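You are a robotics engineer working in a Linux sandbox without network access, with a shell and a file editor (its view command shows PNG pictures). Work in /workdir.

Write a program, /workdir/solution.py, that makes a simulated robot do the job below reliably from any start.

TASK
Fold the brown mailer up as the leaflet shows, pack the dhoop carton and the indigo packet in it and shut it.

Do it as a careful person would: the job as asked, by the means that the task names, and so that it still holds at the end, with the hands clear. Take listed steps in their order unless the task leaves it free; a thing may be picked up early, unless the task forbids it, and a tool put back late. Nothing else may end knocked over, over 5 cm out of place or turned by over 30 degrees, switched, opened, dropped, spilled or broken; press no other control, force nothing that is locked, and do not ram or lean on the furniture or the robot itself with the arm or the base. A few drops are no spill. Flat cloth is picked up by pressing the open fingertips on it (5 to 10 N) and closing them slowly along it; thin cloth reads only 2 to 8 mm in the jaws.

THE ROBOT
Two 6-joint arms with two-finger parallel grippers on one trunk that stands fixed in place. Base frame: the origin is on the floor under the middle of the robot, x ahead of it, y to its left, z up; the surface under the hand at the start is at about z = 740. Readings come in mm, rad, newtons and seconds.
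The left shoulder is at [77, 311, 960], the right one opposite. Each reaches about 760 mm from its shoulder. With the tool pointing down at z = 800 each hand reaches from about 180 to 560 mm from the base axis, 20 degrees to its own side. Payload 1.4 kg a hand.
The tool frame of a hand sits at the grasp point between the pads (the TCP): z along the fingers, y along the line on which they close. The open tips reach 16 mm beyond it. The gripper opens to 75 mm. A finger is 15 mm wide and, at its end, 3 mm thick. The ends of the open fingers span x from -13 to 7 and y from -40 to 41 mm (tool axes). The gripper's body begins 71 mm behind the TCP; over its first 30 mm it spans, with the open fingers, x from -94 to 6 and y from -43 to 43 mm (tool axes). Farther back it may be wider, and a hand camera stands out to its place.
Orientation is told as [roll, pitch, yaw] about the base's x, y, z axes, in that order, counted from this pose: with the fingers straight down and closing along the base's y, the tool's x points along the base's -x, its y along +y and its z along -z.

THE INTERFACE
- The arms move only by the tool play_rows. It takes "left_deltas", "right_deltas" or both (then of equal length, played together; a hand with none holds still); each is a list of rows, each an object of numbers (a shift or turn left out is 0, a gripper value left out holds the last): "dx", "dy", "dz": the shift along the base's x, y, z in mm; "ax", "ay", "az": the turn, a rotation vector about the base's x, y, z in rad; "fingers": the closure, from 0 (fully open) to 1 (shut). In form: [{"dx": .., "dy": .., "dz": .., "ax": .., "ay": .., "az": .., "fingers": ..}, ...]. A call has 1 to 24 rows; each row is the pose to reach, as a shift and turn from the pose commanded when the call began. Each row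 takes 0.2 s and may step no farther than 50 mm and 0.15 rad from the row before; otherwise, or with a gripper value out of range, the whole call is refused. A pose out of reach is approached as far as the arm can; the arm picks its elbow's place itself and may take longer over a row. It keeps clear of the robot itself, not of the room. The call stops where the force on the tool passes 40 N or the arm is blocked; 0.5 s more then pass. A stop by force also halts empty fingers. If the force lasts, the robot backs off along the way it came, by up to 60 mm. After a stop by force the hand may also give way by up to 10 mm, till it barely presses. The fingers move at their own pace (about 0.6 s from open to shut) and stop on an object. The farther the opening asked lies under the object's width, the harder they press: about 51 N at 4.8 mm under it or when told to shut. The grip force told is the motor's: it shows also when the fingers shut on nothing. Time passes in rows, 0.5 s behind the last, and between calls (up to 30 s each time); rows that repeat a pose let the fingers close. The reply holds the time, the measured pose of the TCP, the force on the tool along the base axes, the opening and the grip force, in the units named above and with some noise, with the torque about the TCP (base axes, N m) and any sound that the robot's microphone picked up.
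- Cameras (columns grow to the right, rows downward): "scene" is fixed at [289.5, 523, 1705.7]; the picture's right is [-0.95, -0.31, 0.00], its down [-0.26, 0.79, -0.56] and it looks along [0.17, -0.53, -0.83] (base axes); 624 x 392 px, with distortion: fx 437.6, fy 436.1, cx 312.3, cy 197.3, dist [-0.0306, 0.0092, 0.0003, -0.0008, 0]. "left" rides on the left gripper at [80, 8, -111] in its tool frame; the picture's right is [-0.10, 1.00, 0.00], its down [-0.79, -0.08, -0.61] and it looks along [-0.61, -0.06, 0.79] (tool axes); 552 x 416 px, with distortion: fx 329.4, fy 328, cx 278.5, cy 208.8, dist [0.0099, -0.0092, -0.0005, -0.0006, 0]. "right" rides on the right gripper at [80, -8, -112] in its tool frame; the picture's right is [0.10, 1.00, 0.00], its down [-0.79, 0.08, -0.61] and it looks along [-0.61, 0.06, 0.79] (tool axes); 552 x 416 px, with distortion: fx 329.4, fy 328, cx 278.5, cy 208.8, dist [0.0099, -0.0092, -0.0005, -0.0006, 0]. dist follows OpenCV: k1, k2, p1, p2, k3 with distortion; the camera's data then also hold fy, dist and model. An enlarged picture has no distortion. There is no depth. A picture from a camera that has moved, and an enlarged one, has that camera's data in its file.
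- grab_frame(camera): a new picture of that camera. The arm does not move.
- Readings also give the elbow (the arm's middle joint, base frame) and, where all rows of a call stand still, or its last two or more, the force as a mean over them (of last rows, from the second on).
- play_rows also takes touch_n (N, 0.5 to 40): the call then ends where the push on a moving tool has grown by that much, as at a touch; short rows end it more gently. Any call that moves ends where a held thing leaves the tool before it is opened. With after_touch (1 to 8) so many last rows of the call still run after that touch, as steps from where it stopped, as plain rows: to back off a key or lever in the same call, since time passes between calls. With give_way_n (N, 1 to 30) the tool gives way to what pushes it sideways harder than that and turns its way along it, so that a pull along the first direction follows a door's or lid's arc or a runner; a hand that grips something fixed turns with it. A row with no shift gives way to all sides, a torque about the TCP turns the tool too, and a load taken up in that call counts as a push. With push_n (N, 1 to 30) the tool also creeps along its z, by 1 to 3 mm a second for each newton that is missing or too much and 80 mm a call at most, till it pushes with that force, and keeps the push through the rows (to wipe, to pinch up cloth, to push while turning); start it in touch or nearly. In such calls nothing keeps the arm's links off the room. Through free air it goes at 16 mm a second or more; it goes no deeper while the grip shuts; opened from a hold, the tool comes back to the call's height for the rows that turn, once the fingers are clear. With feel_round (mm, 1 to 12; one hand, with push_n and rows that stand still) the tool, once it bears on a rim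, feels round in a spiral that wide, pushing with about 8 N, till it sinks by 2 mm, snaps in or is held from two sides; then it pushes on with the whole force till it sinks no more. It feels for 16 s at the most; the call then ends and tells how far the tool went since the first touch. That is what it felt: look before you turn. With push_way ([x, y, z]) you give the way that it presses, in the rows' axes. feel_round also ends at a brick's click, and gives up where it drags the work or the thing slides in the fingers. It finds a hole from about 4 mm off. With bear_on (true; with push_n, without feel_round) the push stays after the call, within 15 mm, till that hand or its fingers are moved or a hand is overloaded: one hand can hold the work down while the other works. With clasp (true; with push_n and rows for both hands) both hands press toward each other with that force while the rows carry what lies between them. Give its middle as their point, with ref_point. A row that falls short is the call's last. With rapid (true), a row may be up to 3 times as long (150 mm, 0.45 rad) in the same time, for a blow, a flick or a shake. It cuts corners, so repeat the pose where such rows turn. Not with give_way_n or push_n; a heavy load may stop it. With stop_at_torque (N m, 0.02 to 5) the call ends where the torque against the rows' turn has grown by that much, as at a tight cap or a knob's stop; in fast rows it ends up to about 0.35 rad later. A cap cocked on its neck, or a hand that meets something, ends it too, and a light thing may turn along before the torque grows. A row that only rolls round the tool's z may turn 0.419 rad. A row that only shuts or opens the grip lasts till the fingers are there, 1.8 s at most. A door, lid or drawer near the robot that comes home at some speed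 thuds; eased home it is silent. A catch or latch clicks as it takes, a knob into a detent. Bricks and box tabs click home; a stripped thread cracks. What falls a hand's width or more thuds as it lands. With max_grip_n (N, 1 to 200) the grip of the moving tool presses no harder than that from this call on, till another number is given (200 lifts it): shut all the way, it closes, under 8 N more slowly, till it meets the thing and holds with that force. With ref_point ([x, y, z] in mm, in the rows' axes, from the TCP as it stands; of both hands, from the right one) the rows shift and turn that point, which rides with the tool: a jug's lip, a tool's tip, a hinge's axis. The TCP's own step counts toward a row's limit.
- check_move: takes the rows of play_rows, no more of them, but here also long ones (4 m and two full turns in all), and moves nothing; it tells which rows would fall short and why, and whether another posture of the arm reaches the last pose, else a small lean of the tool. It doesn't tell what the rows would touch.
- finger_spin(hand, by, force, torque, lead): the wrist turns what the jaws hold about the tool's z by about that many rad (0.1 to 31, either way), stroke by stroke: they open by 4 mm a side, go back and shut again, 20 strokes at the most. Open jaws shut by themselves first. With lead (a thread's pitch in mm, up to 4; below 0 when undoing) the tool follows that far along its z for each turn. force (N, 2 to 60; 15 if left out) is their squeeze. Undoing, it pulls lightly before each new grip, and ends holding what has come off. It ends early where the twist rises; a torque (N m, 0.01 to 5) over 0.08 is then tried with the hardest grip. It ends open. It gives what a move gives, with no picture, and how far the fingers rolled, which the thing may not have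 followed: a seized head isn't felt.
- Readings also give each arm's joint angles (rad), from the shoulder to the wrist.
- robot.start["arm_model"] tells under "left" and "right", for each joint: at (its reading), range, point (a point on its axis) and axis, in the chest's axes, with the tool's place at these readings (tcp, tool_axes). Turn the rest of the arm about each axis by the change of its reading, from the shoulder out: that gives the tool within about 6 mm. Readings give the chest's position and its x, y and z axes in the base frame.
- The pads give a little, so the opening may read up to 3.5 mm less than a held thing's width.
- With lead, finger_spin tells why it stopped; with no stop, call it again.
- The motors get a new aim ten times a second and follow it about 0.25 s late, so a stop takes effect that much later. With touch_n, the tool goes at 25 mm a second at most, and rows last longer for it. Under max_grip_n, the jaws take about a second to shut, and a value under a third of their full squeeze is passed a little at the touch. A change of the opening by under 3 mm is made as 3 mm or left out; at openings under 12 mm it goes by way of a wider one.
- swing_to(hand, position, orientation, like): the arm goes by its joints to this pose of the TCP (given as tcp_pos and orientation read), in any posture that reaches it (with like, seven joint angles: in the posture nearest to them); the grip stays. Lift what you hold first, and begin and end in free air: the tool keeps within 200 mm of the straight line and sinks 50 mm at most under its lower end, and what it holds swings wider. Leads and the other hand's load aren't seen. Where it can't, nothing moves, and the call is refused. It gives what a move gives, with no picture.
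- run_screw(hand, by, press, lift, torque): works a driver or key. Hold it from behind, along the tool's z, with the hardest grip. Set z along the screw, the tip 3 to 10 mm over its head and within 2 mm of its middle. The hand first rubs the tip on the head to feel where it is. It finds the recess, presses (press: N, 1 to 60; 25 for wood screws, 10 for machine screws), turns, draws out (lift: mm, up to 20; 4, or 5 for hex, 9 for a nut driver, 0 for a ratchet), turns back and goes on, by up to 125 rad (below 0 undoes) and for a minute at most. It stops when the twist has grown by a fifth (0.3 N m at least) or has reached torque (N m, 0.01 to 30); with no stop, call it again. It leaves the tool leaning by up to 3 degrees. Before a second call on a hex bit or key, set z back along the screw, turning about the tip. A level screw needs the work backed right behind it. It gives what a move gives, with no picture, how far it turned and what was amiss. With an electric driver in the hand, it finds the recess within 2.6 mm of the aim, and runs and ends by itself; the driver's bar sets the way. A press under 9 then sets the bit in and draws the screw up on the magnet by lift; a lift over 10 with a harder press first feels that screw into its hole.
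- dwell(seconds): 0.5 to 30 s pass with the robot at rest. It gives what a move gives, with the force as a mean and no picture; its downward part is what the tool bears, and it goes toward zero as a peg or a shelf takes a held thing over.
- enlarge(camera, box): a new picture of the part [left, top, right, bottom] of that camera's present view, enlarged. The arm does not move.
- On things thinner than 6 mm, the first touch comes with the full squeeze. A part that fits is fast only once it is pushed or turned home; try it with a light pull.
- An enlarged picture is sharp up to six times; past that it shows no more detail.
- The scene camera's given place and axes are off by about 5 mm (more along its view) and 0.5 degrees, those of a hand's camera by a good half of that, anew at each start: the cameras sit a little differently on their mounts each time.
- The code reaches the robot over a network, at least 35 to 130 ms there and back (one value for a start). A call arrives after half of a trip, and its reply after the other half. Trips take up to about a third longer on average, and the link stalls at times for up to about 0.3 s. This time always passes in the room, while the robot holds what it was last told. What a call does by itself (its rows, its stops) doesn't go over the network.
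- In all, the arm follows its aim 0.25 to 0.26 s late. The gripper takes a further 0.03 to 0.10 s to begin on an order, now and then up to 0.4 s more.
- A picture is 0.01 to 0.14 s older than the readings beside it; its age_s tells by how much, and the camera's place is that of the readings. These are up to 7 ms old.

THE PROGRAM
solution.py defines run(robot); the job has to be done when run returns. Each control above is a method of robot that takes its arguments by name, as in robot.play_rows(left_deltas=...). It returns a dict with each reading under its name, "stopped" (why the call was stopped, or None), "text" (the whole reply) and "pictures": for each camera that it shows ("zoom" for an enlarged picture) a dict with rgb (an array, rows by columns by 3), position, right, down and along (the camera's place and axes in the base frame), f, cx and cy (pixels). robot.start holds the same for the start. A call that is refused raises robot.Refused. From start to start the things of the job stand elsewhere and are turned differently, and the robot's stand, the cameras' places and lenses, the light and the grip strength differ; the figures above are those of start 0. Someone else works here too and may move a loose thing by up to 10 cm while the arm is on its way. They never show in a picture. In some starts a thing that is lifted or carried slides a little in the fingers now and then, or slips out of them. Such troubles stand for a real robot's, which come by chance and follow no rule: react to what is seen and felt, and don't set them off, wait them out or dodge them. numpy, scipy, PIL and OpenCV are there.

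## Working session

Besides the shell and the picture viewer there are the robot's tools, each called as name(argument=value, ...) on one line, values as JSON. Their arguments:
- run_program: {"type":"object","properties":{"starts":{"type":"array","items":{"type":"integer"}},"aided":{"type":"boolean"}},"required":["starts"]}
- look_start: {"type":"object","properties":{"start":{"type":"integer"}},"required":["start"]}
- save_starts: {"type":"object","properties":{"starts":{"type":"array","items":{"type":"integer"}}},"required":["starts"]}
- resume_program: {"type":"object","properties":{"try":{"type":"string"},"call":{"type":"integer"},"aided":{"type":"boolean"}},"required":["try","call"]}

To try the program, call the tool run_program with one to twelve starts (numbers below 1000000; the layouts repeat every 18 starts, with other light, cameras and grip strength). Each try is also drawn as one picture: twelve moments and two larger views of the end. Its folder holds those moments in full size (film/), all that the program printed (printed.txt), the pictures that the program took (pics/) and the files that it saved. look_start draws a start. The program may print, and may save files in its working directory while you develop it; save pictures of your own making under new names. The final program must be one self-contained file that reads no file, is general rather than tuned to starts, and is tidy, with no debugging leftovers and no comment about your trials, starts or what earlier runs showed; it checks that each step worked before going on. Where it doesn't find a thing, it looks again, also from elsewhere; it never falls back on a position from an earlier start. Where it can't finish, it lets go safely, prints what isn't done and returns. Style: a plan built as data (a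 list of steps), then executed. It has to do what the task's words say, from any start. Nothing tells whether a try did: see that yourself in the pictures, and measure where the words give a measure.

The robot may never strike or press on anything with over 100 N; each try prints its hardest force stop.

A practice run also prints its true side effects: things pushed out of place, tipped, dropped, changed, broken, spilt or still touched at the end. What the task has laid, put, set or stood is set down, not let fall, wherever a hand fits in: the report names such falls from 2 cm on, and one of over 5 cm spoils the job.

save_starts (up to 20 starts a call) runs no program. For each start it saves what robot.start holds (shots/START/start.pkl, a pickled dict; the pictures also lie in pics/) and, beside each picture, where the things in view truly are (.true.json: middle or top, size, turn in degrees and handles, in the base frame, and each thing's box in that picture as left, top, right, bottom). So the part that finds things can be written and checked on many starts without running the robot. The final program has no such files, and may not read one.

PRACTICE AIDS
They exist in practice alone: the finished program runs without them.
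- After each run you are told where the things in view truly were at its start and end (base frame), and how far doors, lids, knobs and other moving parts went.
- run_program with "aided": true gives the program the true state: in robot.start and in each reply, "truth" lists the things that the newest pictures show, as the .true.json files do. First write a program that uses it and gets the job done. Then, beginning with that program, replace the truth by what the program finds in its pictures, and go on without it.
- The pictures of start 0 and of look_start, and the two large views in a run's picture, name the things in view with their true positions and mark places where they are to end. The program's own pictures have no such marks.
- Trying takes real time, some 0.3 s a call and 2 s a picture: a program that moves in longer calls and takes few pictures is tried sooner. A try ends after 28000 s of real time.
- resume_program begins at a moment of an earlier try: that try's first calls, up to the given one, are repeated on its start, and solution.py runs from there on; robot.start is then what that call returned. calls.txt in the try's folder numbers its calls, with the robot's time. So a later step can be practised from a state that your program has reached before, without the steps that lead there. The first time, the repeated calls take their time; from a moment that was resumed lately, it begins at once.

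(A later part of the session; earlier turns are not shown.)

```bash
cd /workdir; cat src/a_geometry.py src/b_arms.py
```

```text
"""Fold the brown mailer, pack the dhoop carton and the indigo packet in it, and shut it.

The hand cameras are first calibrated on the flat blank. From then on a hinged model of the mailer is
fitted to their pictures between the moves, and every move is laid out on that model. Card springs back
by about two fifths, so each crease is folded well past its final angle and held there for a while.

Lengths are in mm, forces in N and angles in degrees (joint angles in rad).
"""
import re
from contextlib import suppress
from copy import copy
from dataclasses import dataclass, replace
from functools import cached_property, partial
from itertools import combinations_with_replacement, product
from typing import Callable

import cv2
import numpy as np
from scipy.optimize import least_squares
from scipy.spatial.transform import Rotation

TABLE = 740.0
SIDES = {'left': 1, 'right': -1}
OTHER = {'left': 'right', 'right': 'left'}


class Trouble(Exception):
    """Something did not go as it should; the step is begun anew."""


# ---------------------------------------------------------------------------------------------------
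# Vectors and poses
# ---------------------------------------------------------------------------------------------------

def vec(*values):
    return np.array(values, float)


X, Y, Z = np.eye(3)


def sin(degrees):
    return np.sin(np.radians(degrees))


def cos(degrees):
    return np.cos(np.radians(degrees))


def rotation(vector):
    return cv2.Rodrigues(np.array(vector, float))[0]


def rotation_vector(turn):
    return Rotation.from_matrix(turn).as_rotvec()


def about(axis, degrees):
    return rotation(np.radians(degrees) * np.asarray(axis, float))


def pose(turn=np.eye(3), point=(0, 0, 0)):
    matrix = np.eye(4)
    matrix[:3, :3], matrix[:3, 3] = turn, point
    return matrix


def swing(turn, centre):
    """The pose that turns things about `centre`."""
    return pose(turn, centre - turn @ centre)


def apply(matrix, points):
    return np.asarray(points, float) @ matrix[:3, :3].T + matrix[:3, 3]


def difference(target, source):
    """Shift and rotation vector, in base axes, that take one pose to another."""
    return np.r_[target[:3, 3] - source[:3, 3], rotation_vector(target[:3, :3] @ source[:3, :3].T)]


def nudged(source, twist):
    return pose(rotation(twist[3:]) @ source[:3, :3], source[:3, 3] + twist[:3])


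def corners(*spans):
    return np.array(list(product(*spans)), float)


# ---------------------------------------------------------------------------------------------------
# The mailer. Its own axes start at the middle of its floor: u toward the lid, v to the left.
# ---------------------------------------------------------------------------------------------------

HALF_CARD = 1.5
FLOOR_U, LID_U, FLAP_U = 56.4, 121.5, 230.8
EAR_V, WING_V, OUTER_V, TOP_V, INNER_V, END_V = 90.0, 82.2, 93.3, 158.4, 165.1, 226.5


@dataclass
class Panel:
    parent: str
    crease: tuple
    outward: tuple
    outline: list


def blank_panels():
    def whole(half):
        return half + [(u, -v) for u, v in reversed(half) if v]

    panels = {
        'floor': Panel('', (0, 0), (0, 0), whole([(-FLOOR_U, OUTER_V), (FLOOR_U, OUTER_V)])),
        'front': Panel('floor', (-FLOOR_U, 0), (-1, 0), whole(
            [(-111, 0), (-113, 6), (-117, 9.5), (-121.4, 10.5), (-121.4, EAR_V), (-FLOOR_U, EAR_V)])),
        'back': Panel('floor', (FLOOR_U, 0), (1, 0), whole([(FLOOR_U, EAR_V), (LID_U, EAR_V)])),
        'lid': Panel('back', (LID_U, 0), (1, 0), whole([(LID_U, WING_V), (FLAP_U, WING_V)])),
        'flap': Panel('lid', (FLAP_U, 0), (1, 0), whole(
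            [(FLAP_U, 77), (266, 77), (274.5, 75.3), (281.5, 70.6), (286.3, 63.5), (288, 55)])),
    }
    ear = [(119.4, EAR_V), (117.5, 117), (103.5, 141.5), (63, 141.5), (59.3, 137.5), (59.3, EAR_V)]
    wing = [(123.5, WING_V), (125, 91), (129, 101), (135.5, 110), (144, 118.5), (155, 127.5),
            (169.5, 137.5), (203.5, 137.5), (222.8, WING_V)]
    for side, sign in SIDES.items():
        for name, parent, outline in (
                ('front_ear', 'front', [(-u, v) for u, v in ear]),
                ('back_ear', 'back', ear),
                ('wing', 'lid', wing),
                ('outer', 'floor', [(-57.5, OUTER_V), (-57.5, TOP_V), (57.5, TOP_V), (57.5, OUTER_V)]),
                ('top', f'{side}_outer', [(-53.3, TOP_V), (-53.1, INNER_V), (53.1, INNER_V), (53.3, TOP_V)]),
                ('inner', f'{side}_top', [(-53.1, INNER_V), (-50.5, END_V), (50.5, END_V), (53.1, INNER_V)])):
            panels[f'{side}_{name}'] = Panel(parent, (0, sign * outline[0][1]), (0, sign),
                                             [(u, sign * v) for u, v in outline])
    return panels


PANELS = blank_panels()
INDEX = {name: index for index, name in enumerate(PANELS)}
CREASES = list(PANELS)[1:]
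PLACE = ['x', 'y', 'z', 'yaw', 'pitch', 'roll']


class Shape(dict):
    """Where the mailer lies and how far each panel is folded up from its parent.

    A pitch above 0 lifts the front about the back crease, one below 0 the back about the front crease.
    """

    @classmethod
    def flat(cls, **place):
        return cls(dict.fromkeys(PLACE + CREASES, 0.0), **place)

    def but(self, side=None, **changes):
        """A changed copy; with `side`, plain names like `inner` mean that side's panel."""
        return Shape(self, **{name if name in self else f'{side}_{name}': value
                              for name, value in changes.items()})

    @cached_property
    def ground(self):
        """The mailer's level frame on the table."""
        return pose(about(Z, self['yaw']), (self['x'], self['y'], TABLE))

    @cached_property
    def frames(self):
        """For each panel, the pose that takes points of the flat blank to the base frame."""
        pivot = vec(FLOOR_U * np.sign(self['pitch']), 0, HALF_CARD)
        frames = [self.ground @ pose(about(X, self['roll']), self['z'] * Z) @ swing(about(Y, self['pitch']), pivot)]
        for name in CREASES:
            panel = PANELS[name]
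            turn = about((panel.outward[1], -panel.outward[0], 0), self[name])
            frames.append(frames[INDEX[panel.parent]] @ swing(turn, vec(*panel.crease, HALF_CARD)))
        return np.array(frames)

    def frame(self, panel):
        return self.frames[INDEX[panel]]

    def axes(self, panel):
        return self.frame(panel)[:3, :3]

    def point(self, panel, u, v, height=HALF_CARD):
        return apply(self.frame(panel), (u, v, height))

    def outline(self):
        return np.array([self.point(name, u, v) for name, panel in PANELS.items() for u, v in panel.outline])


# ---------------------------------------------------------------------------------------------------
# The arms
# ---------------------------------------------------------------------------------------------------

DOWN = np.diag([-1.0, 1.0, -1.0])
WIDEST = 75.0
TIP = 16.0
LINK_RADIUS = 36.0
PALM, CAMERA, GAZE = vec(6, 0, -63.5), vec(80, 0, -111), vec(-0.44, 0, 0.9)      # in the tool frame
JOINTS = [0, 1, 3, 4, 5, 6]
JOINT_STIFFNESS = vec(70, 80, 80, 11, 9, 5)          # N m per rad
SHELF_FRONT, SHELF_TOP = 164.0, 862.0                # the plate that the shoulders stand on
SHOULDER_RADIUS = 68.0
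FINGER_SECTIONS = [(TIP, -6, 2), (0, -21, 6), (-20, -39, 14), (-40, -60, 25), (-56, -94, 30)]  # z, least x, depth


def hand_turn(side, lean=0, ahead=0, spin=0):
    """Fingers down, then spun, leant to the hand's own side, and pointed ahead."""
    sign = SIDES[side]
    return about(Y, -ahead) @ about(X, -sign * lean) @ about(Z, sign * spin) @ DOWN


def pointing(along, across):
    """The tool's turn with its z along one direction and its x toward another."""
    z = vec(*along) / np.linalg.norm(along)
    x = vec(*across) - z * (z @ across)
    x /= np.linalg.norm(x)
    return np.column_stack([x, np.cross(z, x), z])


def lookout(side, target, distance=340, lean=30, ahead=-10, spin=0):
    """The aim from which a hand's camera sees `target` well clear of the open fingers."""
    return Aim(target, hand_turn(side, lean, ahead, spin), WIDEST, contact=CAMERA + distance * GAZE)


def hand_parts(opening):
    """Corner points of the fingers' pieces, the palm, the motor and the camera, in the tool frame."""
    gap = opening / 2
    sections = [corners((x, 6), (gap, gap + depth), (z,)) for z, x, depth in FINGER_SECTIONS]
    fingers = [np.vstack(pair) * (1, sign, 1) for pair in zip(sections, sections[1:]) for sign in (1, -1)]
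    return fingers + [corners((-94, 6), (-45, 45), (-88, -58)), corners((-94, 6), (-gap - 30, gap + 30), (-68, -56)),
                      corners((-76, -13), (-31, 31), (-200, -88)), corners((-13, 93), (-20, 20), (-130, -106))]


@dataclass
class Aim:
    """A hand's goal: its `contact` point (tool frame) at `point`, pushing there with `force`."""
    point: np.ndarray
    turn: np.ndarray
    opening: float = None
    force: tuple = (0, 0, 0)
    contact: tuple = (0, 0, 0)

    @property
    def pose(self):
        return pose(self.turn, self.point - self.turn @ self.contact)

    def shifted(self, shift):
        return replace(self, point=self.point + shift)

    def backed(self, distance):
        return self.shifted(-distance * self.turn[:, 2])

    def pushing(self, force, at):
        """The same pose, with a force that acts at the point `at`."""
        return replace(self, point=at, force=force, contact=apply(np.linalg.inv(self.pose), at))


class Arm:
    """Kinematics of one arm. A posture is the true joint angles: the readings plus `offsets`."""

    def __init__(self, side, start):
        model = start['arm_model'][side]
        chest = pose(np.array(start['chest axes']).T, start['chest position'])
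        self.home = np.array(model['at'])[JOINTS]
        self.low, self.high = np.array(model['range'])[JOINTS].T
        self.points = apply(chest, model['point'])[JOINTS]
        self.axes = np.array(model['axis'])[JOINTS] @ chest[:3, :3].T
        self.axes /= np.linalg.norm(self.axes, axis=1, keepdims=True)
        self.tool = chest @ pose(Rotation.from_matrix(np.array(model['tool_axes']).T).as_matrix(), model['tcp'])
        self.offsets, self.base = np.zeros(6), np.eye(4)

    @cached_property
    def usual(self):
        return self.posture_for(Aim(vec(400, self.points[0, 1], TABLE + 190), DOWN))[0]

    def calibrated(self, offsets, miss):
        """The arm with errors in its joints' readings. In its usual posture they turn the hand,
        but displace it only by the small `miss`."""
        arm = copy(self)
        drift = difference(self.forward(self.usual + offsets), self.forward(self.usual))[:3]
        arm.offsets, arm.base = offsets, pose(point=miss - drift)
        arm.low, arm.high = self.low + offsets.clip(min=0), self.high + offsets.clip(max=0)
        return arm

    def chain(self, posture):
        """The tool's pose, and a point and the direction of each joint's axis."""
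        moved, points, axes = self.base, [], []
        for point, axis, angle in zip(self.points, self.axes, posture - self.home):
            points.append(apply(moved, point))
            axes.append(moved[:3, :3] @ axis)
            moved = moved @ swing(rotation(axis * angle), point)
        return moved @ self.tool, np.array(points), np.array(axes)

    def forward(self, posture):
        return self.chain(posture)[0]

    def jacobian(self, posture, point):
        _, points, axes = self.chain(posture)
        return np.vstack([np.cross(axes, point - points).T, axes.T])

    def inverse(self, target, posture):
        """The posture nearest to `target` that is found from a given one, and what it misses by."""
        weights = vec(1, 1, 1, 200, 200, 200)
        for _ in range(60):
            reached = self.forward(posture)
            error = difference(target, reached) * weights
            if np.abs(error).max() < 0.02:
                break
            slope = self.jacobian(posture, reached[:3, 3]) * weights[:, None]
            step = np.linalg.solve(slope.T @ slope + 25 * np.eye(6), slope.T @ error)
            posture = np.clip(posture + step * min(1, 0.4 / np.abs(step).max()), self.low, self.high)
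        return posture, np.linalg.norm(error)

    def posture_read(self, tool, joints):
        """The posture in which the tool's pose and the joints read as given."""
        return self.inverse(self.base @ tool, joints)[0] + self.offsets

    def posture_for(self, aim):
        x, y, _ = aim.pose[:3, 3] - self.points[0]
        for roll in (0, -1.5, 1.5):
            posture, miss = self.inverse(aim.pose, vec(np.arctan2(y, x), 0.5, 1.5, 1, 1.57, roll))
            if miss < 1:
                break
        return posture, miss

    def forearm(self, posture):
        """Points along the middle of the links from the elbow to the wrist."""
        tool, joints, _ = self.chain(posture)
        wrist = apply(tool, (-45, 0, -166))
        return np.array([joints[2], joints[3], wrist + 1.5 * (joints[4] - wrist), wrist])

    def room(self, aim):
        """How easily an aim is taken: the least of its margins to the joints' ends, the shelf and the shoulder."""
        posture, miss = self.posture_for(aim)
        if miss > 1:
            return -miss - 30
        hand = apply(aim.pose, np.vstack(hand_parts(WIDEST)))
        x, _, z = np.vstack([hand, self.forearm(posture) - LINK_RADIUS]).T
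        return min(np.degrees(np.minimum(posture - self.low, self.high - posture)).min(),
                   np.maximum(x - SHELF_FRONT, z - SHELF_TOP).min() / 2,
                   (np.linalg.norm((hand - self.points[0])[:, :2], axis=1).min() - SHOULDER_RADIUS) / 2)

    def easiest(self, choices, aims):
        """The first choice whose aims are all easy to take, or else the least hard one."""
        rooms = []
        for choice in choices:
            rooms.append(min(map(self.room, aims(choice))))
            if rooms[-1] > 7:
                break
        return choices[np.argmax(rooms)]

    def command(self, posture, aim):
        """The pose to ask for: the soft joints must be aimed beyond the posture to give the force."""
        torques = self.jacobian(posture, aim.point)[:3].T @ aim.force / 1000
        return np.linalg.inv(self.base) @ self.forward(posture + torques / JOINT_STIFFNESS - self.offsets)


class Hands:
    """Plays aims on the robot and keeps its last readings."""

    def __init__(self, robot):
        self.robot = robot
        self.arms = {side: Arm(side, robot.start) for side in SIDES}
        self.readings = robot.start
        self.commanded = {side: arm.tool for side, arm in self.arms.items()}
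        self.unsure = set()
        self.clicks = 0

    def read_pose(self, side):
        turn = Rotation.from_euler('xyz', self.readings[f'{side}_orientation']).as_matrix() @ DOWN
        return pose(turn, self.readings[f'{side}_tcp_pos'])

    def joints(self, side):
        return np.array(self.readings[f'{side}_joint angles'])[JOINTS]

    def posture(self, side):
        return self.arms[side].posture_read(self.read_pose(side), self.joints(side))

    def tool(self, side):
        """Where the tool truly is."""
        return self.arms[side].forward(self.posture(side))

    def here(self, side, opening=None):
        tool = self.tool(side)
        return Aim(tool[:3, 3], tool[:3, :3], opening)

    def opening(self, side):
        return self.readings[f'{side}_width']

    def parts(self, side):
        """Corner points of the pieces of a hand and of its forearm, in the base frame."""
        tool = self.tool(side)
        ends = self.arms[side].forearm(self.posture(side))[:, None] + LINK_RADIUS * corners(*[(-1, 1)] * 3)
        return ([apply(tool, part) for part in hand_parts(self.opening(side))]
                + [np.vstack(pair) for pair in zip(ends, ends[1:])])

    def wait(self, seconds):
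        self.take(self.robot.dwell(seconds=seconds))

    def take(self, reply):
        self.readings = reply
        self.clicks += sum(line.count('click') for line in reply['text'].splitlines() if line.startswith('heard'))
        return reply

    def set_jaws(self, sides, opening, grip=200, rest=1):
        self.play({side: [(self.commanded[side], opening)] for side in sides}, 1, rest, max_grip_n=grip)

    def release(self, side, opening):
        """Takes the push off a hand, so that it doesn't jump, and opens it."""
        self.move({side: [self.here(side)]}, step=10)
        self.set_jaws([side], opening, rest=2)

    def pinch(self, sides, least=1.0, most=4.5, grip=200):
        """Shuts the jaws and makes sure that something of the right thickness is between them."""
        self.set_jaws(sides, 0, grip, rest=1 if grip > 50 else 8)
        self.check_grip(sides, least, most)

    def pinch_lightly(self, side):
        """Thin card is first met with the full squeeze, which doesn't always ease off again."""
        for _ in range(5):
            self.set_jaws([side], 0, grip=4, rest=14)
            self.check_grip([side])
            if self.readings[f'{side}_grip_force'] < 10:
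                break
            self.set_jaws([side], 14, rest=2)

    def check_grip(self, sides, least=1.0, most=4.5):
        for side in sides:
            if not least < self.opening(side) < most:
                raise Trouble(f'the {side} hand holds {self.opening(side)} mm')

    def move(self, paths, step=40, rest=1, **options):
        """Takes each hand straight from aim to aim, `step` mm a row, and rests at the last."""
        stations = {}
        for side, aims in paths.items():
            arm, posture = self.arms[side], self.posture(side)
            stations[side] = []
            for aim in aims:
                source = arm.forward(posture)
                twist = difference(aim.pose, source)
                for share in np.linspace(0, 1, 2 + int(np.linalg.norm(twist[3:]) / 0.3))[1:]:
                    posture, _ = arm.inverse(nudged(source, twist * share), posture)
                stations[side].append((arm.command(posture, aim), aim.opening))
        self.play(stations, step, rest, **options)

    def insist(self, side, aim, axes=(1, 1, 1), within=2):
        """Aims on by what the hand still misses along some axes, to get through a resistance of unknown size."""
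        for _ in range(4):
            miss = difference(aim.pose, self.tool(side)) * (*axes, 0, 0, 0)
            if np.linalg.norm(miss) > within:
                self.play({side: [(nudged(self.commanded[side], miss), None)]}, 4, 2)

    def travel(self, aims, rest=2):
        """Takes each hand to one aim through free air, joint by joint."""
        stations = {}
        for side, aim in aims.items():
            arm = self.arms[side]
            way = np.linspace(self.posture(side), arm.posture_for(aim)[0], 5)[1:]
            stations[side] = [(arm.command(posture, aim), aim.opening) for posture in way]
        self.play(stations, 45, rest)
        for side in self.unsure & set(aims):
            self.unsure.remove(side)
            self.commanded[side] = self.read_pose(side)
            self.play({side: stations[side][-1:]}, 45, rest)

    def play(self, stations, step, rest, **options):
        """Takes the hands through commanded poses, each with an opening, in as many calls as it takes."""
        for _ in range(25):
            rows = {side: path + path[-1:] * rest for side, path in self.rows_through(stations, step).items()}
            done = self.play_once({side: path[:24] for side, path in rows.items()}, options)
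            stations, step, rest = {side: path[done:] for side, path in rows.items()}, 45, 0
            if not all(stations.values()):
                return
        raise Trouble('the hands do not get on')

    def rows_through(self, stations, step):
        rows = {side: [(self.commanded[side], None)] for side in stations}
        for goals in zip(*stations.values()):
            twists = [difference(goal, rows[side][-1][0]) for side, (goal, _) in zip(stations, goals)]
            count = 1 + int(max(max(np.linalg.norm(t[:3]) / step, np.linalg.norm(t[3:]) / 0.13) for t in twists))
            for side, twist, (_, opening) in zip(stations, twists, goals):
                source = rows[side][-1][0]
                rows[side] += [(nudged(source, twist * (k + 1) / count), opening) for k in range(count)]
        return {side: path[1:] for side, path in rows.items()}

    def play_once(self, rows, options):
        """Makes one call and keeps track of the commanded poses. Returns the number of rows that are done with."""
        leads = {side: difference(self.commanded[side], self.read_pose(side)) for side in rows}
        deltas = {f'{side}_deltas': [self.row(side, *goal) for goal in path] for side, path in rows.items()}
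        reply = self.take(self.robot.play_rows(**deltas, **options))
        if reply['stopped']:
            self.commanded = {side: self.read_pose(side) for side in SIDES}
            self.unsure.clear()
            if 'left the tool' not in reply['stopped']:
                raise Trouble(reply['stopped'])
            return int(re.search(r'row (\d+)', reply['stopped'])[1]) - 1
        short = re.findall(r'(left|right) hand out of reach.*?row (\d+)(.*?)short by ([\d.]+) mm and ([\d.]+)', reply['text'])
        done = int(short[0][1]) if short else max(map(len, rows.values()))
        before = self.commanded | {side: path[done - 2][0] for side, path in rows.items() if done > 1}
        self.commanded |= {side: path[done - 1][0] for side, path in rows.items()}
        for side, _, reason, distance, angle in short:
            self.unsure.add(side)
            if 'would meet' in reason:      # the arm has stopped on its way
                back = difference(before[side], self.commanded[side])
                length = np.linalg.norm(back[:3]) + 100 * np.linalg.norm(back[3:]) + 1e-6
                share = min(1, (float(distance) + 100 * float(angle)) / length)
                self.commanded[side] = nudged(self.commanded[side], back * share)
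            else:
                self.commanded[side] = nudged(self.read_pose(side), leads.get(side, np.zeros(6)))
        for side, _, _, distance, _ in short:
            if float(distance) > 20:
                raise Trouble(f'the {side} hand could not get to its aim')
        return done

    def row(self, side, goal, opening):
        row = dict(zip(('dx', 'dy', 'dz', 'ax', 'ay', 'az'), difference(goal, self.commanded[side]).tolist()))
        if opening is not None:
            row['fingers'] = float(np.clip(1 - opening / WIDEST, 0, 1))
        return row
```

```bash
cd /workdir; cat src/f_job.py src/g_survey.py src/h_walls.py
```

```text
# ---------------------------------------------------------------------------------------------------
# What the steps share
# ---------------------------------------------------------------------------------------------------

CAMERA_DOUBT = (1, 1, 1, 0.004, 0.004, 0.004)
AJAR = 36          # the opening with which a panel is met and left
FLAP_REST, FLAP_HELD = 34, 66


def over(box, point, turn, opening=None, force=(0, 0, 0), contact=(0, 0, 0)):
    """An aim that is given in the mailer's level frame."""
    axes = box.ground[:3, :3]
    return Aim(apply(box.ground, point), axes @ turn, opening, axes @ force, contact)


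def by_faces(box, panel, spot, along, across, opening=0, down=0):
    """The aim that has a panel between the pads. The spot and the directions are those on the flat blank."""
    return Aim(box.point(panel, *spot), box.axes(panel) @ pointing((*along, 0), (*across, 0)), opening, -down * Z)


def by_side_flap(box, side, angle, opening=0, down=0, tilt=5):
    """The aim that has a side's inner wall between the pads, folded by `angle` from the outer wall."""
    sign = SIDES[side]
    return by_faces(box.but(side, top=0, inner=angle), f'{side}_inner', (0, sign * (INNER_V + 42)),
                    (sin(tilt), -sign * cos(tilt)), (-1, 0), opening, down)


def way_to_flap(box, side, tilt):
    """Five aims: steep open jaws come in along a side flap, then shut as they lift it."""
    angle, flap = box[f'{side}_top'] + box[f'{side}_inner'], f'{side}_inner'
    meeting = replace(by_side_flap(box, side, 58, AJAR + 2, tilt=tilt),
                      point=by_side_flap(box, side, max(36, angle + 3)).point)
    outside = meeting.point + 50 * SIDES[side] * box.axes(flap)[:, 1]
    return [replace(meeting, point=outside + 25 * box.axes('floor')[:, 2]), replace(meeting, point=outside), meeting,
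            by_side_flap(box, side, 58, tilt=tilt), by_side_flap(box, side, FLAP_HELD, down=2, tilt=tilt)]


class Eyes:
    """Turns the hand cameras' pictures into views."""

    def __init__(self, robot, hands):
        self.robot, self.hands = robot, hands
        self.told = {side: np.linalg.inv(arm.tool) @ camera_pose(robot.start['pictures'][side])
                     for side, arm in hands.arms.items()}
        self.mounts = dict(self.told)

    def view(self, side):
        picture = self.robot.grab_frame(camera=side)['pictures'][side]
        arm = self.hands.arms[side]
        posture = arm.posture_read(camera_pose(picture) @ np.linalg.inv(self.told[side]), self.hands.joints(side))
        view = View(picture, arm.forward(posture) @ self.mounts[side],
                    self.hands.parts(side)[:-3] + self.hands.parts(OTHER[side]))
        view.joints = posture - arm.offsets
        return view


class Job:
    """What is known about the things, and the acts that several steps use."""

    def __init__(self, robot):
        self.hands = Hands(robot)
        self.eyes = Eyes(robot, self.hands)
        self.mishaps = Trouble, robot.Refused
        self.box = Shape.flat(x=400)
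        self.room = None     # the least and the greatest x of the blank as found: so much of the table is free
        self.lane = None     # the y at which the mailer is folded
        self.holds = {}      # for each hand that holds the mailer, its pose in the frame of the floor
        self.latched = set()
        self.items = {}      # where each item was seen last
        self.cleared = set()     # the items that were seen to be out of the way
        self.load = None     # the item that is being carried, with the hand and the grasp
        self.packed = []
        self.attempt = 0     # how often the present step has been tried before

    def look(self, expected=None, sides=SIDES, others=(), **doubts):
        """Fits the mailer to new pictures from where the hands are. `others` are further shapes that it may have."""
        expected = expected or self.box
        views = [self.eyes.view(side) for side in sides]
        doubts = dict(x=10, y=10, yaw=4) | {name: 8 for name in CREASES if expected[name]} | doubts
        fits = [self.fit(views, shape, shape, doubts) for shape in (expected, *others)]
        if all(fit.quality < 0.6 for fit in fits):
            doubts |= dict(x=100, y=100, yaw=30)
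            fits.append(self.fit(views, scan_table(views, expected, 120), expected, doubts))
        fit = max(fits, key=lambda each: each.quality)
        if fit.quality < 0.4:
            raise Trouble('the mailer is not to be made out')
        self.box = fit.shape
        return fit

    @staticmethod
    def fit(views, start, expected, doubts):
        shape, _ = search_shape(views, start, expected, doubts, (16, 8, 4, 2))
        return fit_edges([copy(view) for view in views], shape, expected, doubts, CAMERA_DOUBT)

    def look_over(self, expected=None, **options):
        """Takes the free hands up to where they see all of the mailer, and looks."""
        self.box = expected or self.box
        middle = apply(self.box.ground, (10, 0, 30))
        self.hands.travel({side: lookout(side, middle) for side in SIDES if side not in self.holds})
        return self.look(**options)

    def held(self, box, side, down=0):
        """The aim of a holding hand that has the mailer's floor where `box` has it."""
        tool = box.frame('floor') @ self.holds[side]
        return Aim(tool[:3, 3], tool[:3, :3], 0, -down * Z)

    def note_hold(self, side):
        self.holds[side] = np.linalg.inv(self.box.frame('floor')) @ self.hands.tool(side)

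    def hold_flaps(self, sides, tilt=None):
        """Grips side flaps by their faces, which holds the whole mailer."""
        box, ways = self.box, {}
        for side in [side for side in sides if side not in self.holds]:
            tilts = [tilt] if tilt else (5, -10, 20, -20, 30, -30, 40)
            way = partial(way_to_flap, box, side)
            ways[side] = way(self.hands.arms[side].easiest(tilts, way))
        if not ways:
            return
        self.hands.travel({side: way[0] for side, way in ways.items()})
        self.hands.move({side: way[1:3] for side, way in ways.items()}, step=25)
        self.hands.move({side: way[3:] for side, way in ways.items()}, step=8, rest=3)
        self.hands.check_grip(ways)
        for side, way in ways.items():
            self.holds[side] = np.linalg.inv(box.frame('floor')) @ way[-1].pose
            self.box = self.box.but(side, top=0, inner=FLAP_HELD)

    def let_flaps_go(self, sides):
        ways = {}
        for side in [side for side in sides if side in self.holds]:
            tilt = np.degrees(np.arcsin(self.holds.pop(side)[0, 2]))
            self.box = self.box.but(side, inner=FLAP_REST)
            ways[side] = way_to_flap(self.box, side, tilt)[::-1]
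        if ways:
            self.hands.move({side: way[2:3] for side, way in ways.items()}, step=8)
            self.hands.move({side: way[3:] for side, way in ways.items()}, step=25, rest=0)

    def carry(self, shapes, down=0, step=40):
        """Takes the mailer through the given places with the hands that hold it."""
        openings = {side: self.hands.opening(side) for side in self.holds}
        self.hands.move({side: [self.held(box, side, down) for box in shapes] for side in self.holds}, step)
        for side, opening in openings.items():
            self.hands.check_grip([side], opening / 2, opening + 3)
        self.box = shapes[-1]


# ---------------------------------------------------------------------------------------------------
# Steps: finding the blank
# ---------------------------------------------------------------------------------------------------

def sight_blank(job, side, blank):
    """Looks at the flat blank with one camera, whose pose may be far off. None if it doesn't show well."""
    view = job.eyes.view(side)
    for reach in (0, 200):
        start = scan_table([view], blank, reach) if reach else blank
        shape, _ = search_shape([view], start, start, dict(x=30, y=30, yaw=8), (16, 8, 4, 2))
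        fitted = copy(view)
        fit = fit_edges([fitted], shape, shape, {}, (30, 30, 30, 0.1, 0.1, 0.1))
        if fit.quality > 0.7 and fit.seen.sum() > 60:
            return Sighting(side, view.joints, fitted, shape, fit.information)
    return None


def varied_lookouts(arm, side, blank, count):
    """Easy lookouts on the blank whose postures differ as much as can be."""
    far = blank.outline()[:, 0].max()
    choices = []
    for lean, ahead, spin in product((0, 25, 50), (-20, 5, 30), (-70, -25, 20, 65, 110)):
        aim = lookout(side, blank.point('floor', 20, 40 * SIDES[side]), 300, lean, ahead, spin)
        x, _, z = apply(aim.pose, np.vstack(hand_parts(WIDEST))).T
        if z.min() > TABLE + 75 and x.max() < far - 30 and arm.room(aim) > 12:
            choices.append((aim, arm.posture_for(aim)[0]))
    chosen = choices[:1]
    while len(chosen) < min(count, len(choices)):
        chosen.append(max(choices, key=lambda a: min(np.linalg.norm(a[1] - b[1]) for b in chosen)))
    return [aim for aim, _ in sorted(chosen, key=lambda choice: choice[1][5])]


def stand_by(side):
    return Aim(vec(330, 400 * SIDES[side], TABLE + 210), hand_turn(side), WIDEST)


def calibrate(job):
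    """Finds the blank, and from many views of it the true angles of the joints and places of the cameras."""
    hands, blank, sightings = job.hands, job.box, []
    for side in SIDES:
        for y in (0, 150, -150):
            hands.travel({side: lookout(side, vec(blank['x'], blank['y'] + y, TABLE), 400),
                          OTHER[side]: stand_by(OTHER[side])})
            if sighting := sight_blank(job, side, blank):
                break
        else:
            raise Trouble('the blank is not to be seen')
        blank = sighting.blank
        sightings.append(sighting)
        for aim in varied_lookouts(hands.arms[side], side, blank, 8):
            hands.travel({side: aim}, rest=3)
            sightings += filter(None, [sight_blank(job, side, blank)])
        hands.travel({side: stand_by(side)})
    arms, mounts, job.box, errors = solve_calibration(hands.arms, job.eyes.told, sightings)
    agreeing = [each.side for each, error in zip(sightings, errors) if error < 7]
    if min(map(agreeing.count, SIDES)) < 6 or len(agreeing) < len(sightings) - 2:
        raise Trouble('the views of the blank do not agree')
    hands.arms, job.eyes.mounts = arms, mounts
    x = job.box.outline()[:, 0]
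    job.room, job.lane = (x.min(), x.max()), min(0, job.box['y'] / 2)


# ---------------------------------------------------------------------------------------------------
# Steps: the front and back walls and their ears
# ---------------------------------------------------------------------------------------------------

SETTING_TIME = 13    # seconds for which a crease is held


def placed(job, x, **changes):
    """The mailer square to the robot and as near to `x` as the free part of the table allows."""
    box = job.box.but(x=0, y=job.lane, yaw=0, z=0, roll=0, pitch=0).but(**changes)
    nearest = job.room[0] + 35 + FLOOR_U * np.interp(box['pitch'], (0, 25), (1, -1))
    return box.but(x=max(nearest, min(x, job.room[1] + 15 - box.outline()[:, 0].max())))


def cramped(job):
    """From 0 to 1: how near to the shelf the flat blank has to lie."""
    return np.interp(placed(job, 340, back=0, lid=0)['x'], (290, 340), (1, 0))


def hold_for_tipping(job, sides):
    job.hold_flaps(sides, tilt=15 - 6 * cramped(job))


def way_between(box, place):
    return [box.but(**{name: box[name] + (place[name] - box[name]) * share for name in ('x', 'y', 'yaw')})
            for share in np.linspace(0, 1, 5)]


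def lies_at(box, place, within):
    return np.hypot(box['x'] - place['x'], box['y'] - place['y']) < within and abs(box['yaw']) < within / 3


def keep_at(job, place, within=21):
    """Takes the mailer to a place, if it has strayed from there, with the hands that hold it."""
    if not lies_at(job.box, place, within):
        job.carry(way_between(job.box, place)[1:], down=1, step=12)
        job.look_over()


def raise_side_flaps(job):
    """Squeezes the blank between two fingertips, so that its side flaps rise and can be gripped.
    The lowest corner of each fingertip leads, since it has only the card's edge to bear on."""
    hands, root, top = job.hands, 161, 80
    length, first_lean = END_V - root, (5, 10, 0)[job.attempt % 3]

    def tip(side, ahead, out, height, lean=first_lean, inward=0, down=0):
        sign, leading = SIDES[side], np.sign(ahead)
        return over(job.box, (0, sign * out, height), hand_turn(side, lean, ahead, 12 * leading), WIDEST,
                    (0, -sign * inward, -down), (5 * leading, 38 * sign, TIP))

    def tips(path):
        return {side: [tip(side, aheads[side], *each) for each in path] for side in SIDES}

    def on_arc(angle, force=9):
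        slant, lean = angle - min(angle / 2, 20), min(first_lean + angle / 2, 15 + angle / 5)
        return root + length * cos(angle), length * sin(angle), lean, force * cos(slant), force * sin(slant)

    job.look_over()
    hover, beside, away = (END_V + 14, 80), (END_V + 14, 8), (END_V + 15, 110, 20)
    aheads = {side: hands.arms[side].easiest((10, -10, 20, -20), lambda ahead: [
        tip(side, ahead, *each) for each in (beside, on_arc(top), away)]) for side in SIDES}
    hands.travel({side: tip(side, aheads[side], *hover) for side in SIDES})
    job.look()
    hands.move(tips([hover, beside]), rest=0)
    hands.move(tips([(out, 0, first_lean, inward, 4) for out, inward in ((END_V + 12, 0), (END_V, 2), (END_V, 8))]), step=8)
    hands.move(tips([on_arc(angle) for angle in np.linspace(0, top, 8)[1:]]), step=16)
    hands.move(tips([on_arc(top, 0), (END_V + 15, 70, 25), away]), step=20)
    job.look_over(job.box.but(left_inner=25, right_inner=25), left_inner=15, right_inner=15)


def side_flaps_raised(job, least=9):
    return all(job.box[f'{side}_top'] + job.box[f'{side}_inner'] > least for side in SIDES)


def bring_to_place(job):
    if job.attempt and not side_flaps_raised(job, 20):
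        raise_side_flaps(job)
    job.hold_flaps(SIDES)
    job.carry(way_between(job.box, placed(job, 340))[1:], step=15)
    job.let_flaps_go(SIDES)
    job.look_over()


def crease_back_wall(job):
    """Tips the floor up about the back crease, while the table keeps the back wall and the lid down."""
    x = 340 - 45 * cramped(job)
    hold_for_tipping(job, SIDES)
    job.carry([placed(job, x - 1.6 * angle, pitch=angle, back=angle) for angle in np.linspace(0, 68, 8)], down=3)
    job.hands.wait(10)
    job.carry([placed(job, x - nearer, pitch=angle, back=angle) for nearer, angle in ((65, 56), (20, 52))], down=1.5)


def fold_front_wall(job):
    """The right hand offers the front wall to the left, which folds it till its ears meet the side walls."""
    hands = job.hands

    def by_wall(box, opening=0, down=0):
        return by_faces(box, 'front', (-FLOOR_U - 54, 36), (cos(36), -sin(36)), Y[:2], opening, down)

    def tipped(front):
        pitch = max(0, (45 + 7 * cramped(job)) * (1 - front / 88))
        return placed(job, 338, front=front, pitch=pitch, back=max(pitch, 30))

    hold_for_tipping(job, ['right'])
    job.carry([tipped(job.box['front'])], down=1)
    job.let_flaps_go(['left'])
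    hands.move({'left': [by_wall(job.box, 52).backed(70), by_wall(job.box, 52)]})
    hands.pinch(['left'])
    shapes = [tipped(front) for front in np.linspace(job.box['front'], 88, 5)]
    hands.move({'left': [by_wall(box, down=2.5) for box in shapes], 'right': [job.held(box, 'right', 2) for box in shapes]})
    box = job.box = shapes[-1]
    hands.move({'left': [by_wall(box.but(front=front), down=2.5) for front in (105, 125, 141)]})
    hands.wait(SETTING_TIME)
    hands.move({'left': [by_wall(box.but(front=front), down=1) for front in (120, 100, 84)]}, rest=0)
    hands.set_jaws(['left'], AJAR)
    hands.move({'left': [by_wall(box.but(front=84), AJAR).backed(70)]})
    job.look_over(box.but(front=82))


def fold_back_wall(job):
    """The left hand folds the back wall by the lid, which it also bends back out of the way."""
    hands = job.hands

    def by_wing(box, opening=0, back=0):
        aim = by_faces(box, 'left_wing', (180, 104 + back), (-cos(62), -sin(62)), (-1, 0), opening)
        if opening:     # open jaws come in steeper than the lid stands, to keep the wrist off the table
            aim.turn = about(box.ground[:3, 1], min(0, box['back'] + box['lid'] - box['pitch'] - 77)) @ aim.turn
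        return aim

    def shaped(back, lid, pitch=0):
        """`lid` counts from the table."""
        return placed(job, 385, back=back, lid=lid - back + pitch, pitch=pitch)

    def pressing(back, lid, down):
        box = shaped(back, lid)
        return by_wing(box).pushing(-down * Z, box.point('back', LID_U, 70, 0))

    hold_for_tipping(job, ['right'])
    back, tip = job.box['back'], min(0, job.box['back'] + job.box['lid'] - 68)
    job.carry([placed(job, 385)], step=12)
    hands.travel({'left': over(job.box, (0, 220, 220), hand_turn('left', 30, 0, -40), 71, contact=(0, 0, TIP))})
    job.carry([placed(job, 385, pitch=pitch) for pitch in (tip / 2, tip)], down=1, step=20)
    hands.move({'left': [by_wing(job.box, 71, back=62), by_wing(job.box, 71)]})
    hands.move({'left': [by_wing(job.box)]})
    hands.check_grip(['left'])
    shapes = [shaped(back + (max(back, 76) - back) * share, 68 + 16 * share, tip * (1 - share))
              for share in np.linspace(0, 1, 4)]
    hands.move({'left': [replace(by_wing(box), force=-0.5 * Z) for box in shapes],
                'right': [job.held(box, 'right', 1) for box in shapes]})
    job.box = shapes[-1]
    job.let_flaps_go(['right'])
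    hands.move({'left': [replace(by_wing(shaped(back, lid)), force=-down * Z)
                         for back, lid, down in ((90, 99, 1.5), (105, 113, 2.5), (120, 123, 3))]})
    hands.move({'left': [pressing(*each) for each in ((132, 130, 5), (141, 132, 9), (141, 120, 14), (141, 105, 15),
                                                      (141, 88, 15), (141, 70, 15))]}, step=15)
    hands.wait(SETTING_TIME)
    hands.move({'left': [pressing(*each) for each in ((141, 85, 8), (120, 75, 3), (100, 70, 1), (90, 70, 0))]})
    clear = by_wing(shaped(90, 70), WIDEST, back=70)
    hands.move({'left': [by_wing(shaped(90, 70), WIDEST)] * 2 + [clear, clear.shifted(vec(-50, 25, 70))]}, step=20)
    job.look_over(job.box.but(back=80, lid=-36, left_back_ear=-8, right_back_ear=-8))


def fold_ear(job, side, wall):
    """Swings an ear in by its faces, while the other hand holds the mailer."""
    hands, sign, ear = job.hands, SIDES[side], f'{side}_{wall}_ear'
    spot, along, across = {'back': ((FLOOR_U + 47, 126 * sign), (-cos(35), -sin(35) * sign), (0, sign)),
                           'front': ((-FLOOR_U - 48, 126 * sign), (1, 0), (0, -sign))}[wall]

    def by_ear(angle, opening=0, upright=88):
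        return by_faces(job.box.but(**{ear: angle, wall: upright}), ear, spot, along, across, opening)

    if OTHER[side] not in job.holds:
        job.hold_flaps([OTHER[side]])
        job.let_flaps_go([side])
        job.look_over()
    keep_at(job, placed(job, 385))
    first, resting = max(job.box[ear], 0 if wall == 'back' else 12), job.box[wall] + 3     # the wrist turns no farther
    meeting = replace(by_ear(first, 30 if wall == 'back' else 40, resting), point=by_ear(job.box[ear], 0, resting).point)
    hands.travel({side: meeting.backed(75)})
    hands.move({side: [meeting]}, step=25)
    hands.move({side: [by_ear(first)]})
    hands.check_grip([side])
    hands.move({side: [by_ear(angle) for angle in np.linspace(first, 146, 8)]})
    hands.wait(SETTING_TIME)
    hands.move({side: [by_ear(115), by_ear(88, upright=resting)]}, rest=0)
    hands.set_jaws([side], 30)
    hands.move({side: [by_ear(88, 30, resting).backed(70)]})
    job.look_over(job.box.but(**{ear: 86}))
```

```bash
cd /workdir; cat src/i_sides.py src/z_plan.py
```

```text
# ---------------------------------------------------------------------------------------------------
# Steps: the side walls
# ---------------------------------------------------------------------------------------------------

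LOOSE = 13    # the opening that keeps a double wall together but leaves the ears in it free
UPRIGHT = 87.4


def at_ears(box, side, u, height, opening=None, down=0):
    """The aim that has a side's two ears between the fingers, which slant across the gap between them."""
    return over(box, (u, 91.5 * SIDES[side], height), hand_turn(side, 0, 27), opening, -down * Z, (0, 0, TIP))


def draw_ears_down(job, side, u, stroke):
    """Pinches a side's two ears lightly and draws them down till the fingertips stand on the floor."""
    hands, box = job.hands, job.box
    hands.travel({side: at_ears(box, side, 0, 110, 22)}, rest=0)
    hands.move({side: [at_ears(box, side, u, 70), at_ears(box, side, u, 18)]}, step=20, rest=0)
    hands.move({side: [at_ears(box, side, u, 5, 14, down=4)]}, step=5, rest=2)
    floor = apply(hands.tool(side), TIP * Z)[2] - TABLE
    start = at_ears(box, side, u, floor + stroke)
    hands.move({side: [start.shifted(5 * Z), start]}, step=5, rest=2)
    hands.insist(side, start, within=1)
    hands.pinch_lightly(side)
    hands.move({side: [at_ears(box, side, u + 2, floor, down=9)]}, step=4, rest=3)
    job.note_hold(side)


def hold_walls_upright(job, side):
    """Leaning out, the front and back walls lift their ears into the way of a side wall's top;
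    leaning in, they jam its inner wall. So one hand keeps them just short of upright, by two of their ears.
    The slanting fingers have the back ear by their tips; the nearer they are, the more they take the front ear."""
    hands, other, u, extra = job.hands, OTHER[side], 7, 0
    if not lies_at(job.box, placed(job, 385), 24):
        job.hold_flaps([side])
        keep_at(job, placed(job, 385))
    job.let_flaps_go(SIDES)
    for leeway in (2.3, 2.5, 2.8, 3.2, 3.6):
        job.look_over()
        resting = job.box
        hands.travel({other: lookout(other, apply(resting.ground, (10, 0, 30)), ahead=8)}, rest=0)
        draw_ears_down(job, side, u, np.clip(1.05 * (UPRIGHT - resting['back']) + extra, 3, 17))
        job.look(resting.but(front=UPRIGHT, back=UPRIGHT), [other], **dict.fromkeys(('x', 'y', 'yaw', 'front', 'back'), 2))
        front, back = job.box['front'] - UPRIGHT, job.box['back'] - UPRIGHT
        if max(abs(front), abs(back)) < leeway:
            return hands.pinch([side])
        u += np.clip((front - back) / 2, -2, 2)
        if job.box['back'] > resting['back'] + 3:
            extra -= np.clip((front + 3 * back) / 4, -3, 3)
        lift_off(job, side)
    raise Trouble('the front and back walls do not stand upright')


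def astride(box, side, u, height, ahead, opening, down=0):
    """The aim that has a side's double wall between the fingers."""
    return over(box, (u, EAR_V * SIDES[side], height), hand_turn(side, 0, ahead), opening, -down * Z, (0, 0, TIP))


def hold_wall(job, side):
    aim = astride(job.box, side, 10, 36, 30, AJAR)
    job.hands.travel({side: astride(job.box, side, 0, 110, 30, AJAR)})
    job.hands.move({side: [aim]}, step=25)
    job.hands.pinch([side], 6, 12, grip=30)
    job.note_hold(side)


def lift_off(job, side):
    """Lets go of what a hand holds from above."""
    job.holds.pop(side, None)
    job.hands.release(side, 24)
    here = job.hands.here(side)
    job.hands.move({side: [here.shifted(rise * Z) for rise in (6, 100)]}, step=25)


def raise_outer_wall(job, side):
    """Pulls the outer wall up by the inner one, so that it keeps standing far enough to be pushed."""
    hands, sign = job.hands, SIDES[side]

    def by_flap(outer, inner, lift=0, inward=0, opening=0):
        """`inner` counts from the table; the forces act along the outer wall's normal and toward its crease."""
        force = (0, -sign * (lift * sin(outer) + inward * cos(outer)), lift * cos(outer) - inward * sin(outer))
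        aim = by_side_flap(job.box.but(side, outer=outer), side, inner - outer, opening)
        return replace(aim, force=job.box.ground[:3, :3] @ force)

    job.hold_flaps([side])
    hands.move({side: [by_flap(*each) for each in ((4, 65, 0, 2), (10, 78, 0, 4), (25, 88, 1, 4), (45, 95, 1, 3),
                                                   (68, 100, 1.5, 2), (90, 105, 1.7, 4))]}, step=15)
    hands.wait(5)
    hands.move({side: [by_flap(70, 92, 0.7), by_flap(46, 78)]}, rest=0)
    del job.holds[side]
    hands.set_jaws([side], 52)
    hands.move({side: [by_flap(46, 78, opening=52).backed(55)]})
    job.look_over(job.box.but(side, outer=39, inner=34))


def roll_inner_wall(job, side):
    """One finger stands the outer wall up, breaks the top crease over the ears and rolls the inner wall in.
    It ends with the double wall pinched."""
    hands, sign, box = job.hands, SIDES[side], job.box
    near = 5.5      # any farther from the inner wall's crease, the finger would fold that one instead

    def finger_on_inner(outer, top, inner, reach, lean, opening, force=0, slant=0, gap=0):
        """The tip of the inner finger on the inner wall, `reach` from its crease, pushing `slant` off downward."""
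        point = box.but(side, outer=outer, top=top, inner=inner).point(f'{side}_inner', -8, sign * (INNER_V + reach), -gap)
        aim = over(box, Z, hand_turn(side, lean, 12), opening, force * vec(0, -sign * sin(slant), -cos(slant)),
                   (0, -sign * (opening / 2 + 1), TIP))
        return replace(aim, point=point)

    def play(path, step):
        hands.move({side: [finger_on_inner(*each) for each in path]}, step)

    hands.travel({side: over(box, (-8, 220 * sign, 140), hand_turn(side, 30, 12), 52, contact=(0, 0, TIP))})
    hands.move({side: [over(box, (-8, 220 * sign, 55), hand_turn(side, 35, 12), 52, contact=(0, 0, TIP)),
                       finger_on_inner(40, 0, 32, 9, 35, 52, gap=22), finger_on_inner(42, 0, 32, near, 35, 52, gap=3)]},
               step=25, rest=0)
    play([(60, 0, 29, near, 35, 52, 0.7, 90), (75, 0, 29, near, 35, 52, 1, 80), (88, 0, 30, near, 35, 52, 1.5, 70)], 12)
    for top, inner, force, slant in ((12, 60, 8, 35), (20, 60, 12, 30), (40, 55, 13, 25), (65, 50, 12, 18), (85, 45, 12, 12)):
        play([(90, top, inner, near, 35, 52, force, slant)], 6)
    play([(90, 60, 40, 10, 35, 52, 3, 35), (90, 55, 35, 20, 35, 52, 2, 40), (90, 55, 40, 30, 35, 50, 2, 30)], 6)
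    for each in ((65, 55, 34, 28, 40), (80, 60, 38, 20, 32), (88, 70, 42, 12, 24), (90, 83, 44, 5, 17)):
        play([(90, *each, 2)], 6)
    for _ in range(4):      # the tabs graze the floor, and only a low, hard pinch gets them by
        hands.move({side: [astride(box, side, -8, 12, 12, hands.opening(side) + 4)]}, step=6)
        hands.set_jaws([side], 0, rest=4)
        if hands.opening(side) < 12:
            break
    hands.check_grip([side], 6, 12)
    job.look(box.but(side, outer=90, top=65, inner=115))
    job.note_hold(side)


def press_tabs_home(job, side):
    """Pinched lightly, the double wall has its tabs over their slots, and the palm presses them in."""
    hands, box = job.hands, job.box

    def press(*path):
        top = apply(box.ground, (-27, EAR_V * SIDES[side], 68))
        hands.move({side: [astride(box, side, 33, height, 45, None).pushing(-down * Z, top) for height, down in path]},
                   step=8, rest=2)

    hands.set_jaws([side], 0, grip=5, rest=4)
    press((30, 0))
    press((23, 3), (20, 8), (17, 14))
    for height, down in ((14, 21), (13, 26), (12, 30)):
        if hands.clicks < 2 or down < 25:
            press((height, down))
    press((24, 0))


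def seat_wall(job, side):
    """The palm, leaning in, presses a latched inner wall down to the floor."""
    def palm(gap, down=0):
        return over(job.box, (-12, 88 * SIDES[side], 68 + gap), hand_turn(side, -8, 45), 44, -down * Z, PALM)

    job.hands.travel({side: palm(70), OTHER[side]: stand_by(OTHER[side])})
    job.hands.move({side: [palm(12)]}, step=20, rest=0)
    job.hands.move({side: [palm(0, 3), palm(-2, 12), palm(-4, 21)]}, step=8, rest=3)
    job.hands.move({side: [palm(5), palm(70)]}, step=15)


def fold_side(job, side):
    hands, other = job.hands, OTHER[side]
    if other in job.latched:
        hold_wall(job, other)
        keep_at(job, placed(job, 385), 30)
    else:
        hold_walls_upright(job, other)
    raise_outer_wall(job, side)
    hands.clicks = 0
    roll_inner_wall(job, side)
    press_tabs_home(job, side)
    if hands.clicks < 2:
        raise Trouble('the tabs did not click home')
    job.latched.add(side)
    for hand in (other, side):
        lift_off(job, hand)
    job.look_over(job.box.but(side, top=87, inner=93))
    seat_wall(job, side)
    job.look_over()


# ---------------------------------------------------------------------------------------------------
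# The plan
# ---------------------------------------------------------------------------------------------------

ATTEMPTS = 3


@dataclass
class Step:
    name: str
    act: Callable
    done: Callable


def folded(crease, least):
    return lambda job: job.box[crease] > least


def latched(side):
    return lambda job: side in job.latched


def cleared(item):
    return lambda job: item in job.cleared


def packed(item):
    return lambda job: item in job.packed


PLAN = [
    Step('find the blank', calibrate, lambda job: job.room is not None),
    *(Step(f'see that the {item.name} is out of the way', partial(clear_the_way, item=item), cleared(item))
      for item in (DHOOP, INDIGO)),
    Step('raise the side flaps', raise_side_flaps, side_flaps_raised),
    Step('bring the blank to the work place', bring_to_place, lambda job: lies_at(job.box, placed(job, 340), 30)),
    Step('crease the back wall', crease_back_wall, folded('back', 20)),
    Step('fold up the front wall', fold_front_wall, folded('front', 72)),
    Step('fold up the back wall', fold_back_wall, folded('back', 72)),
    *(Step(f'fold in the {side} {wall} ear', partial(fold_ear, side=side, wall=wall), folded(f'{side}_{wall}_ear', 76))
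      for side in SIDES for wall in ('back', 'front')),
    *(Step(f'fold the {side} side wall', partial(fold_side, side=side), latched(side)) for side in SIDES),
    Step('bring the mailer to the middle', bring_to_middle, in_the_middle),
    *(Step(f'pack the {item.name}', partial(pack, item=item), packed(item)) for item in (DHOOP, INDIGO)),
    Step('fold the wings', fold_wings, folded('right_wing', 90)),
    Step('shut the lid', shut_lid, folded('lid', 85)),
]


def let_go(job):
    """Sets down what is carried, takes the push off both hands, opens them, and draws them back and up."""
    hands = job.hands
    job.holds.clear()
    with suppress(*job.mishaps):
        put_back(job)
    for side in SIDES:
        with suppress(*job.mishaps):
            hands.release(side, min(WIDEST, max(hands.opening(side) + 8, 24)))
    for side in 2 * list(SIDES):
        here = hands.here(side)
        if here.point[2] < TABLE + 165:
            with suppress(*job.mishaps):
                hands.move({side: [here.backed(70), here.backed(70).shifted(100 * Z)]}, step=20)


def take_stock(job):
    let_go(job)
    if job.room is not None:
        job.look_over(job.box.but(pitch=0), x=25, y=25, yaw=10, **dict.fromkeys(CREASES, 20))


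def carry_out(job, step):
    for job.attempt in range(ATTEMPTS):
        try:
            if job.attempt:
                take_stock(job)
            if not step.done(job):
                step.act(job)
            if step.done(job):
                return True
            print(f'{step.name}: it did not work')
        except job.mishaps as trouble:
            print(f'{step.name}: {trouble}')
    return False


def run(robot):
    job = Job(robot)
    for index, step in enumerate(PLAN):
        if not carry_out(job, step):
            let_go(job)
            print('Not done:', '; '.join(each.name for each in PLAN[index:]))
            break
```

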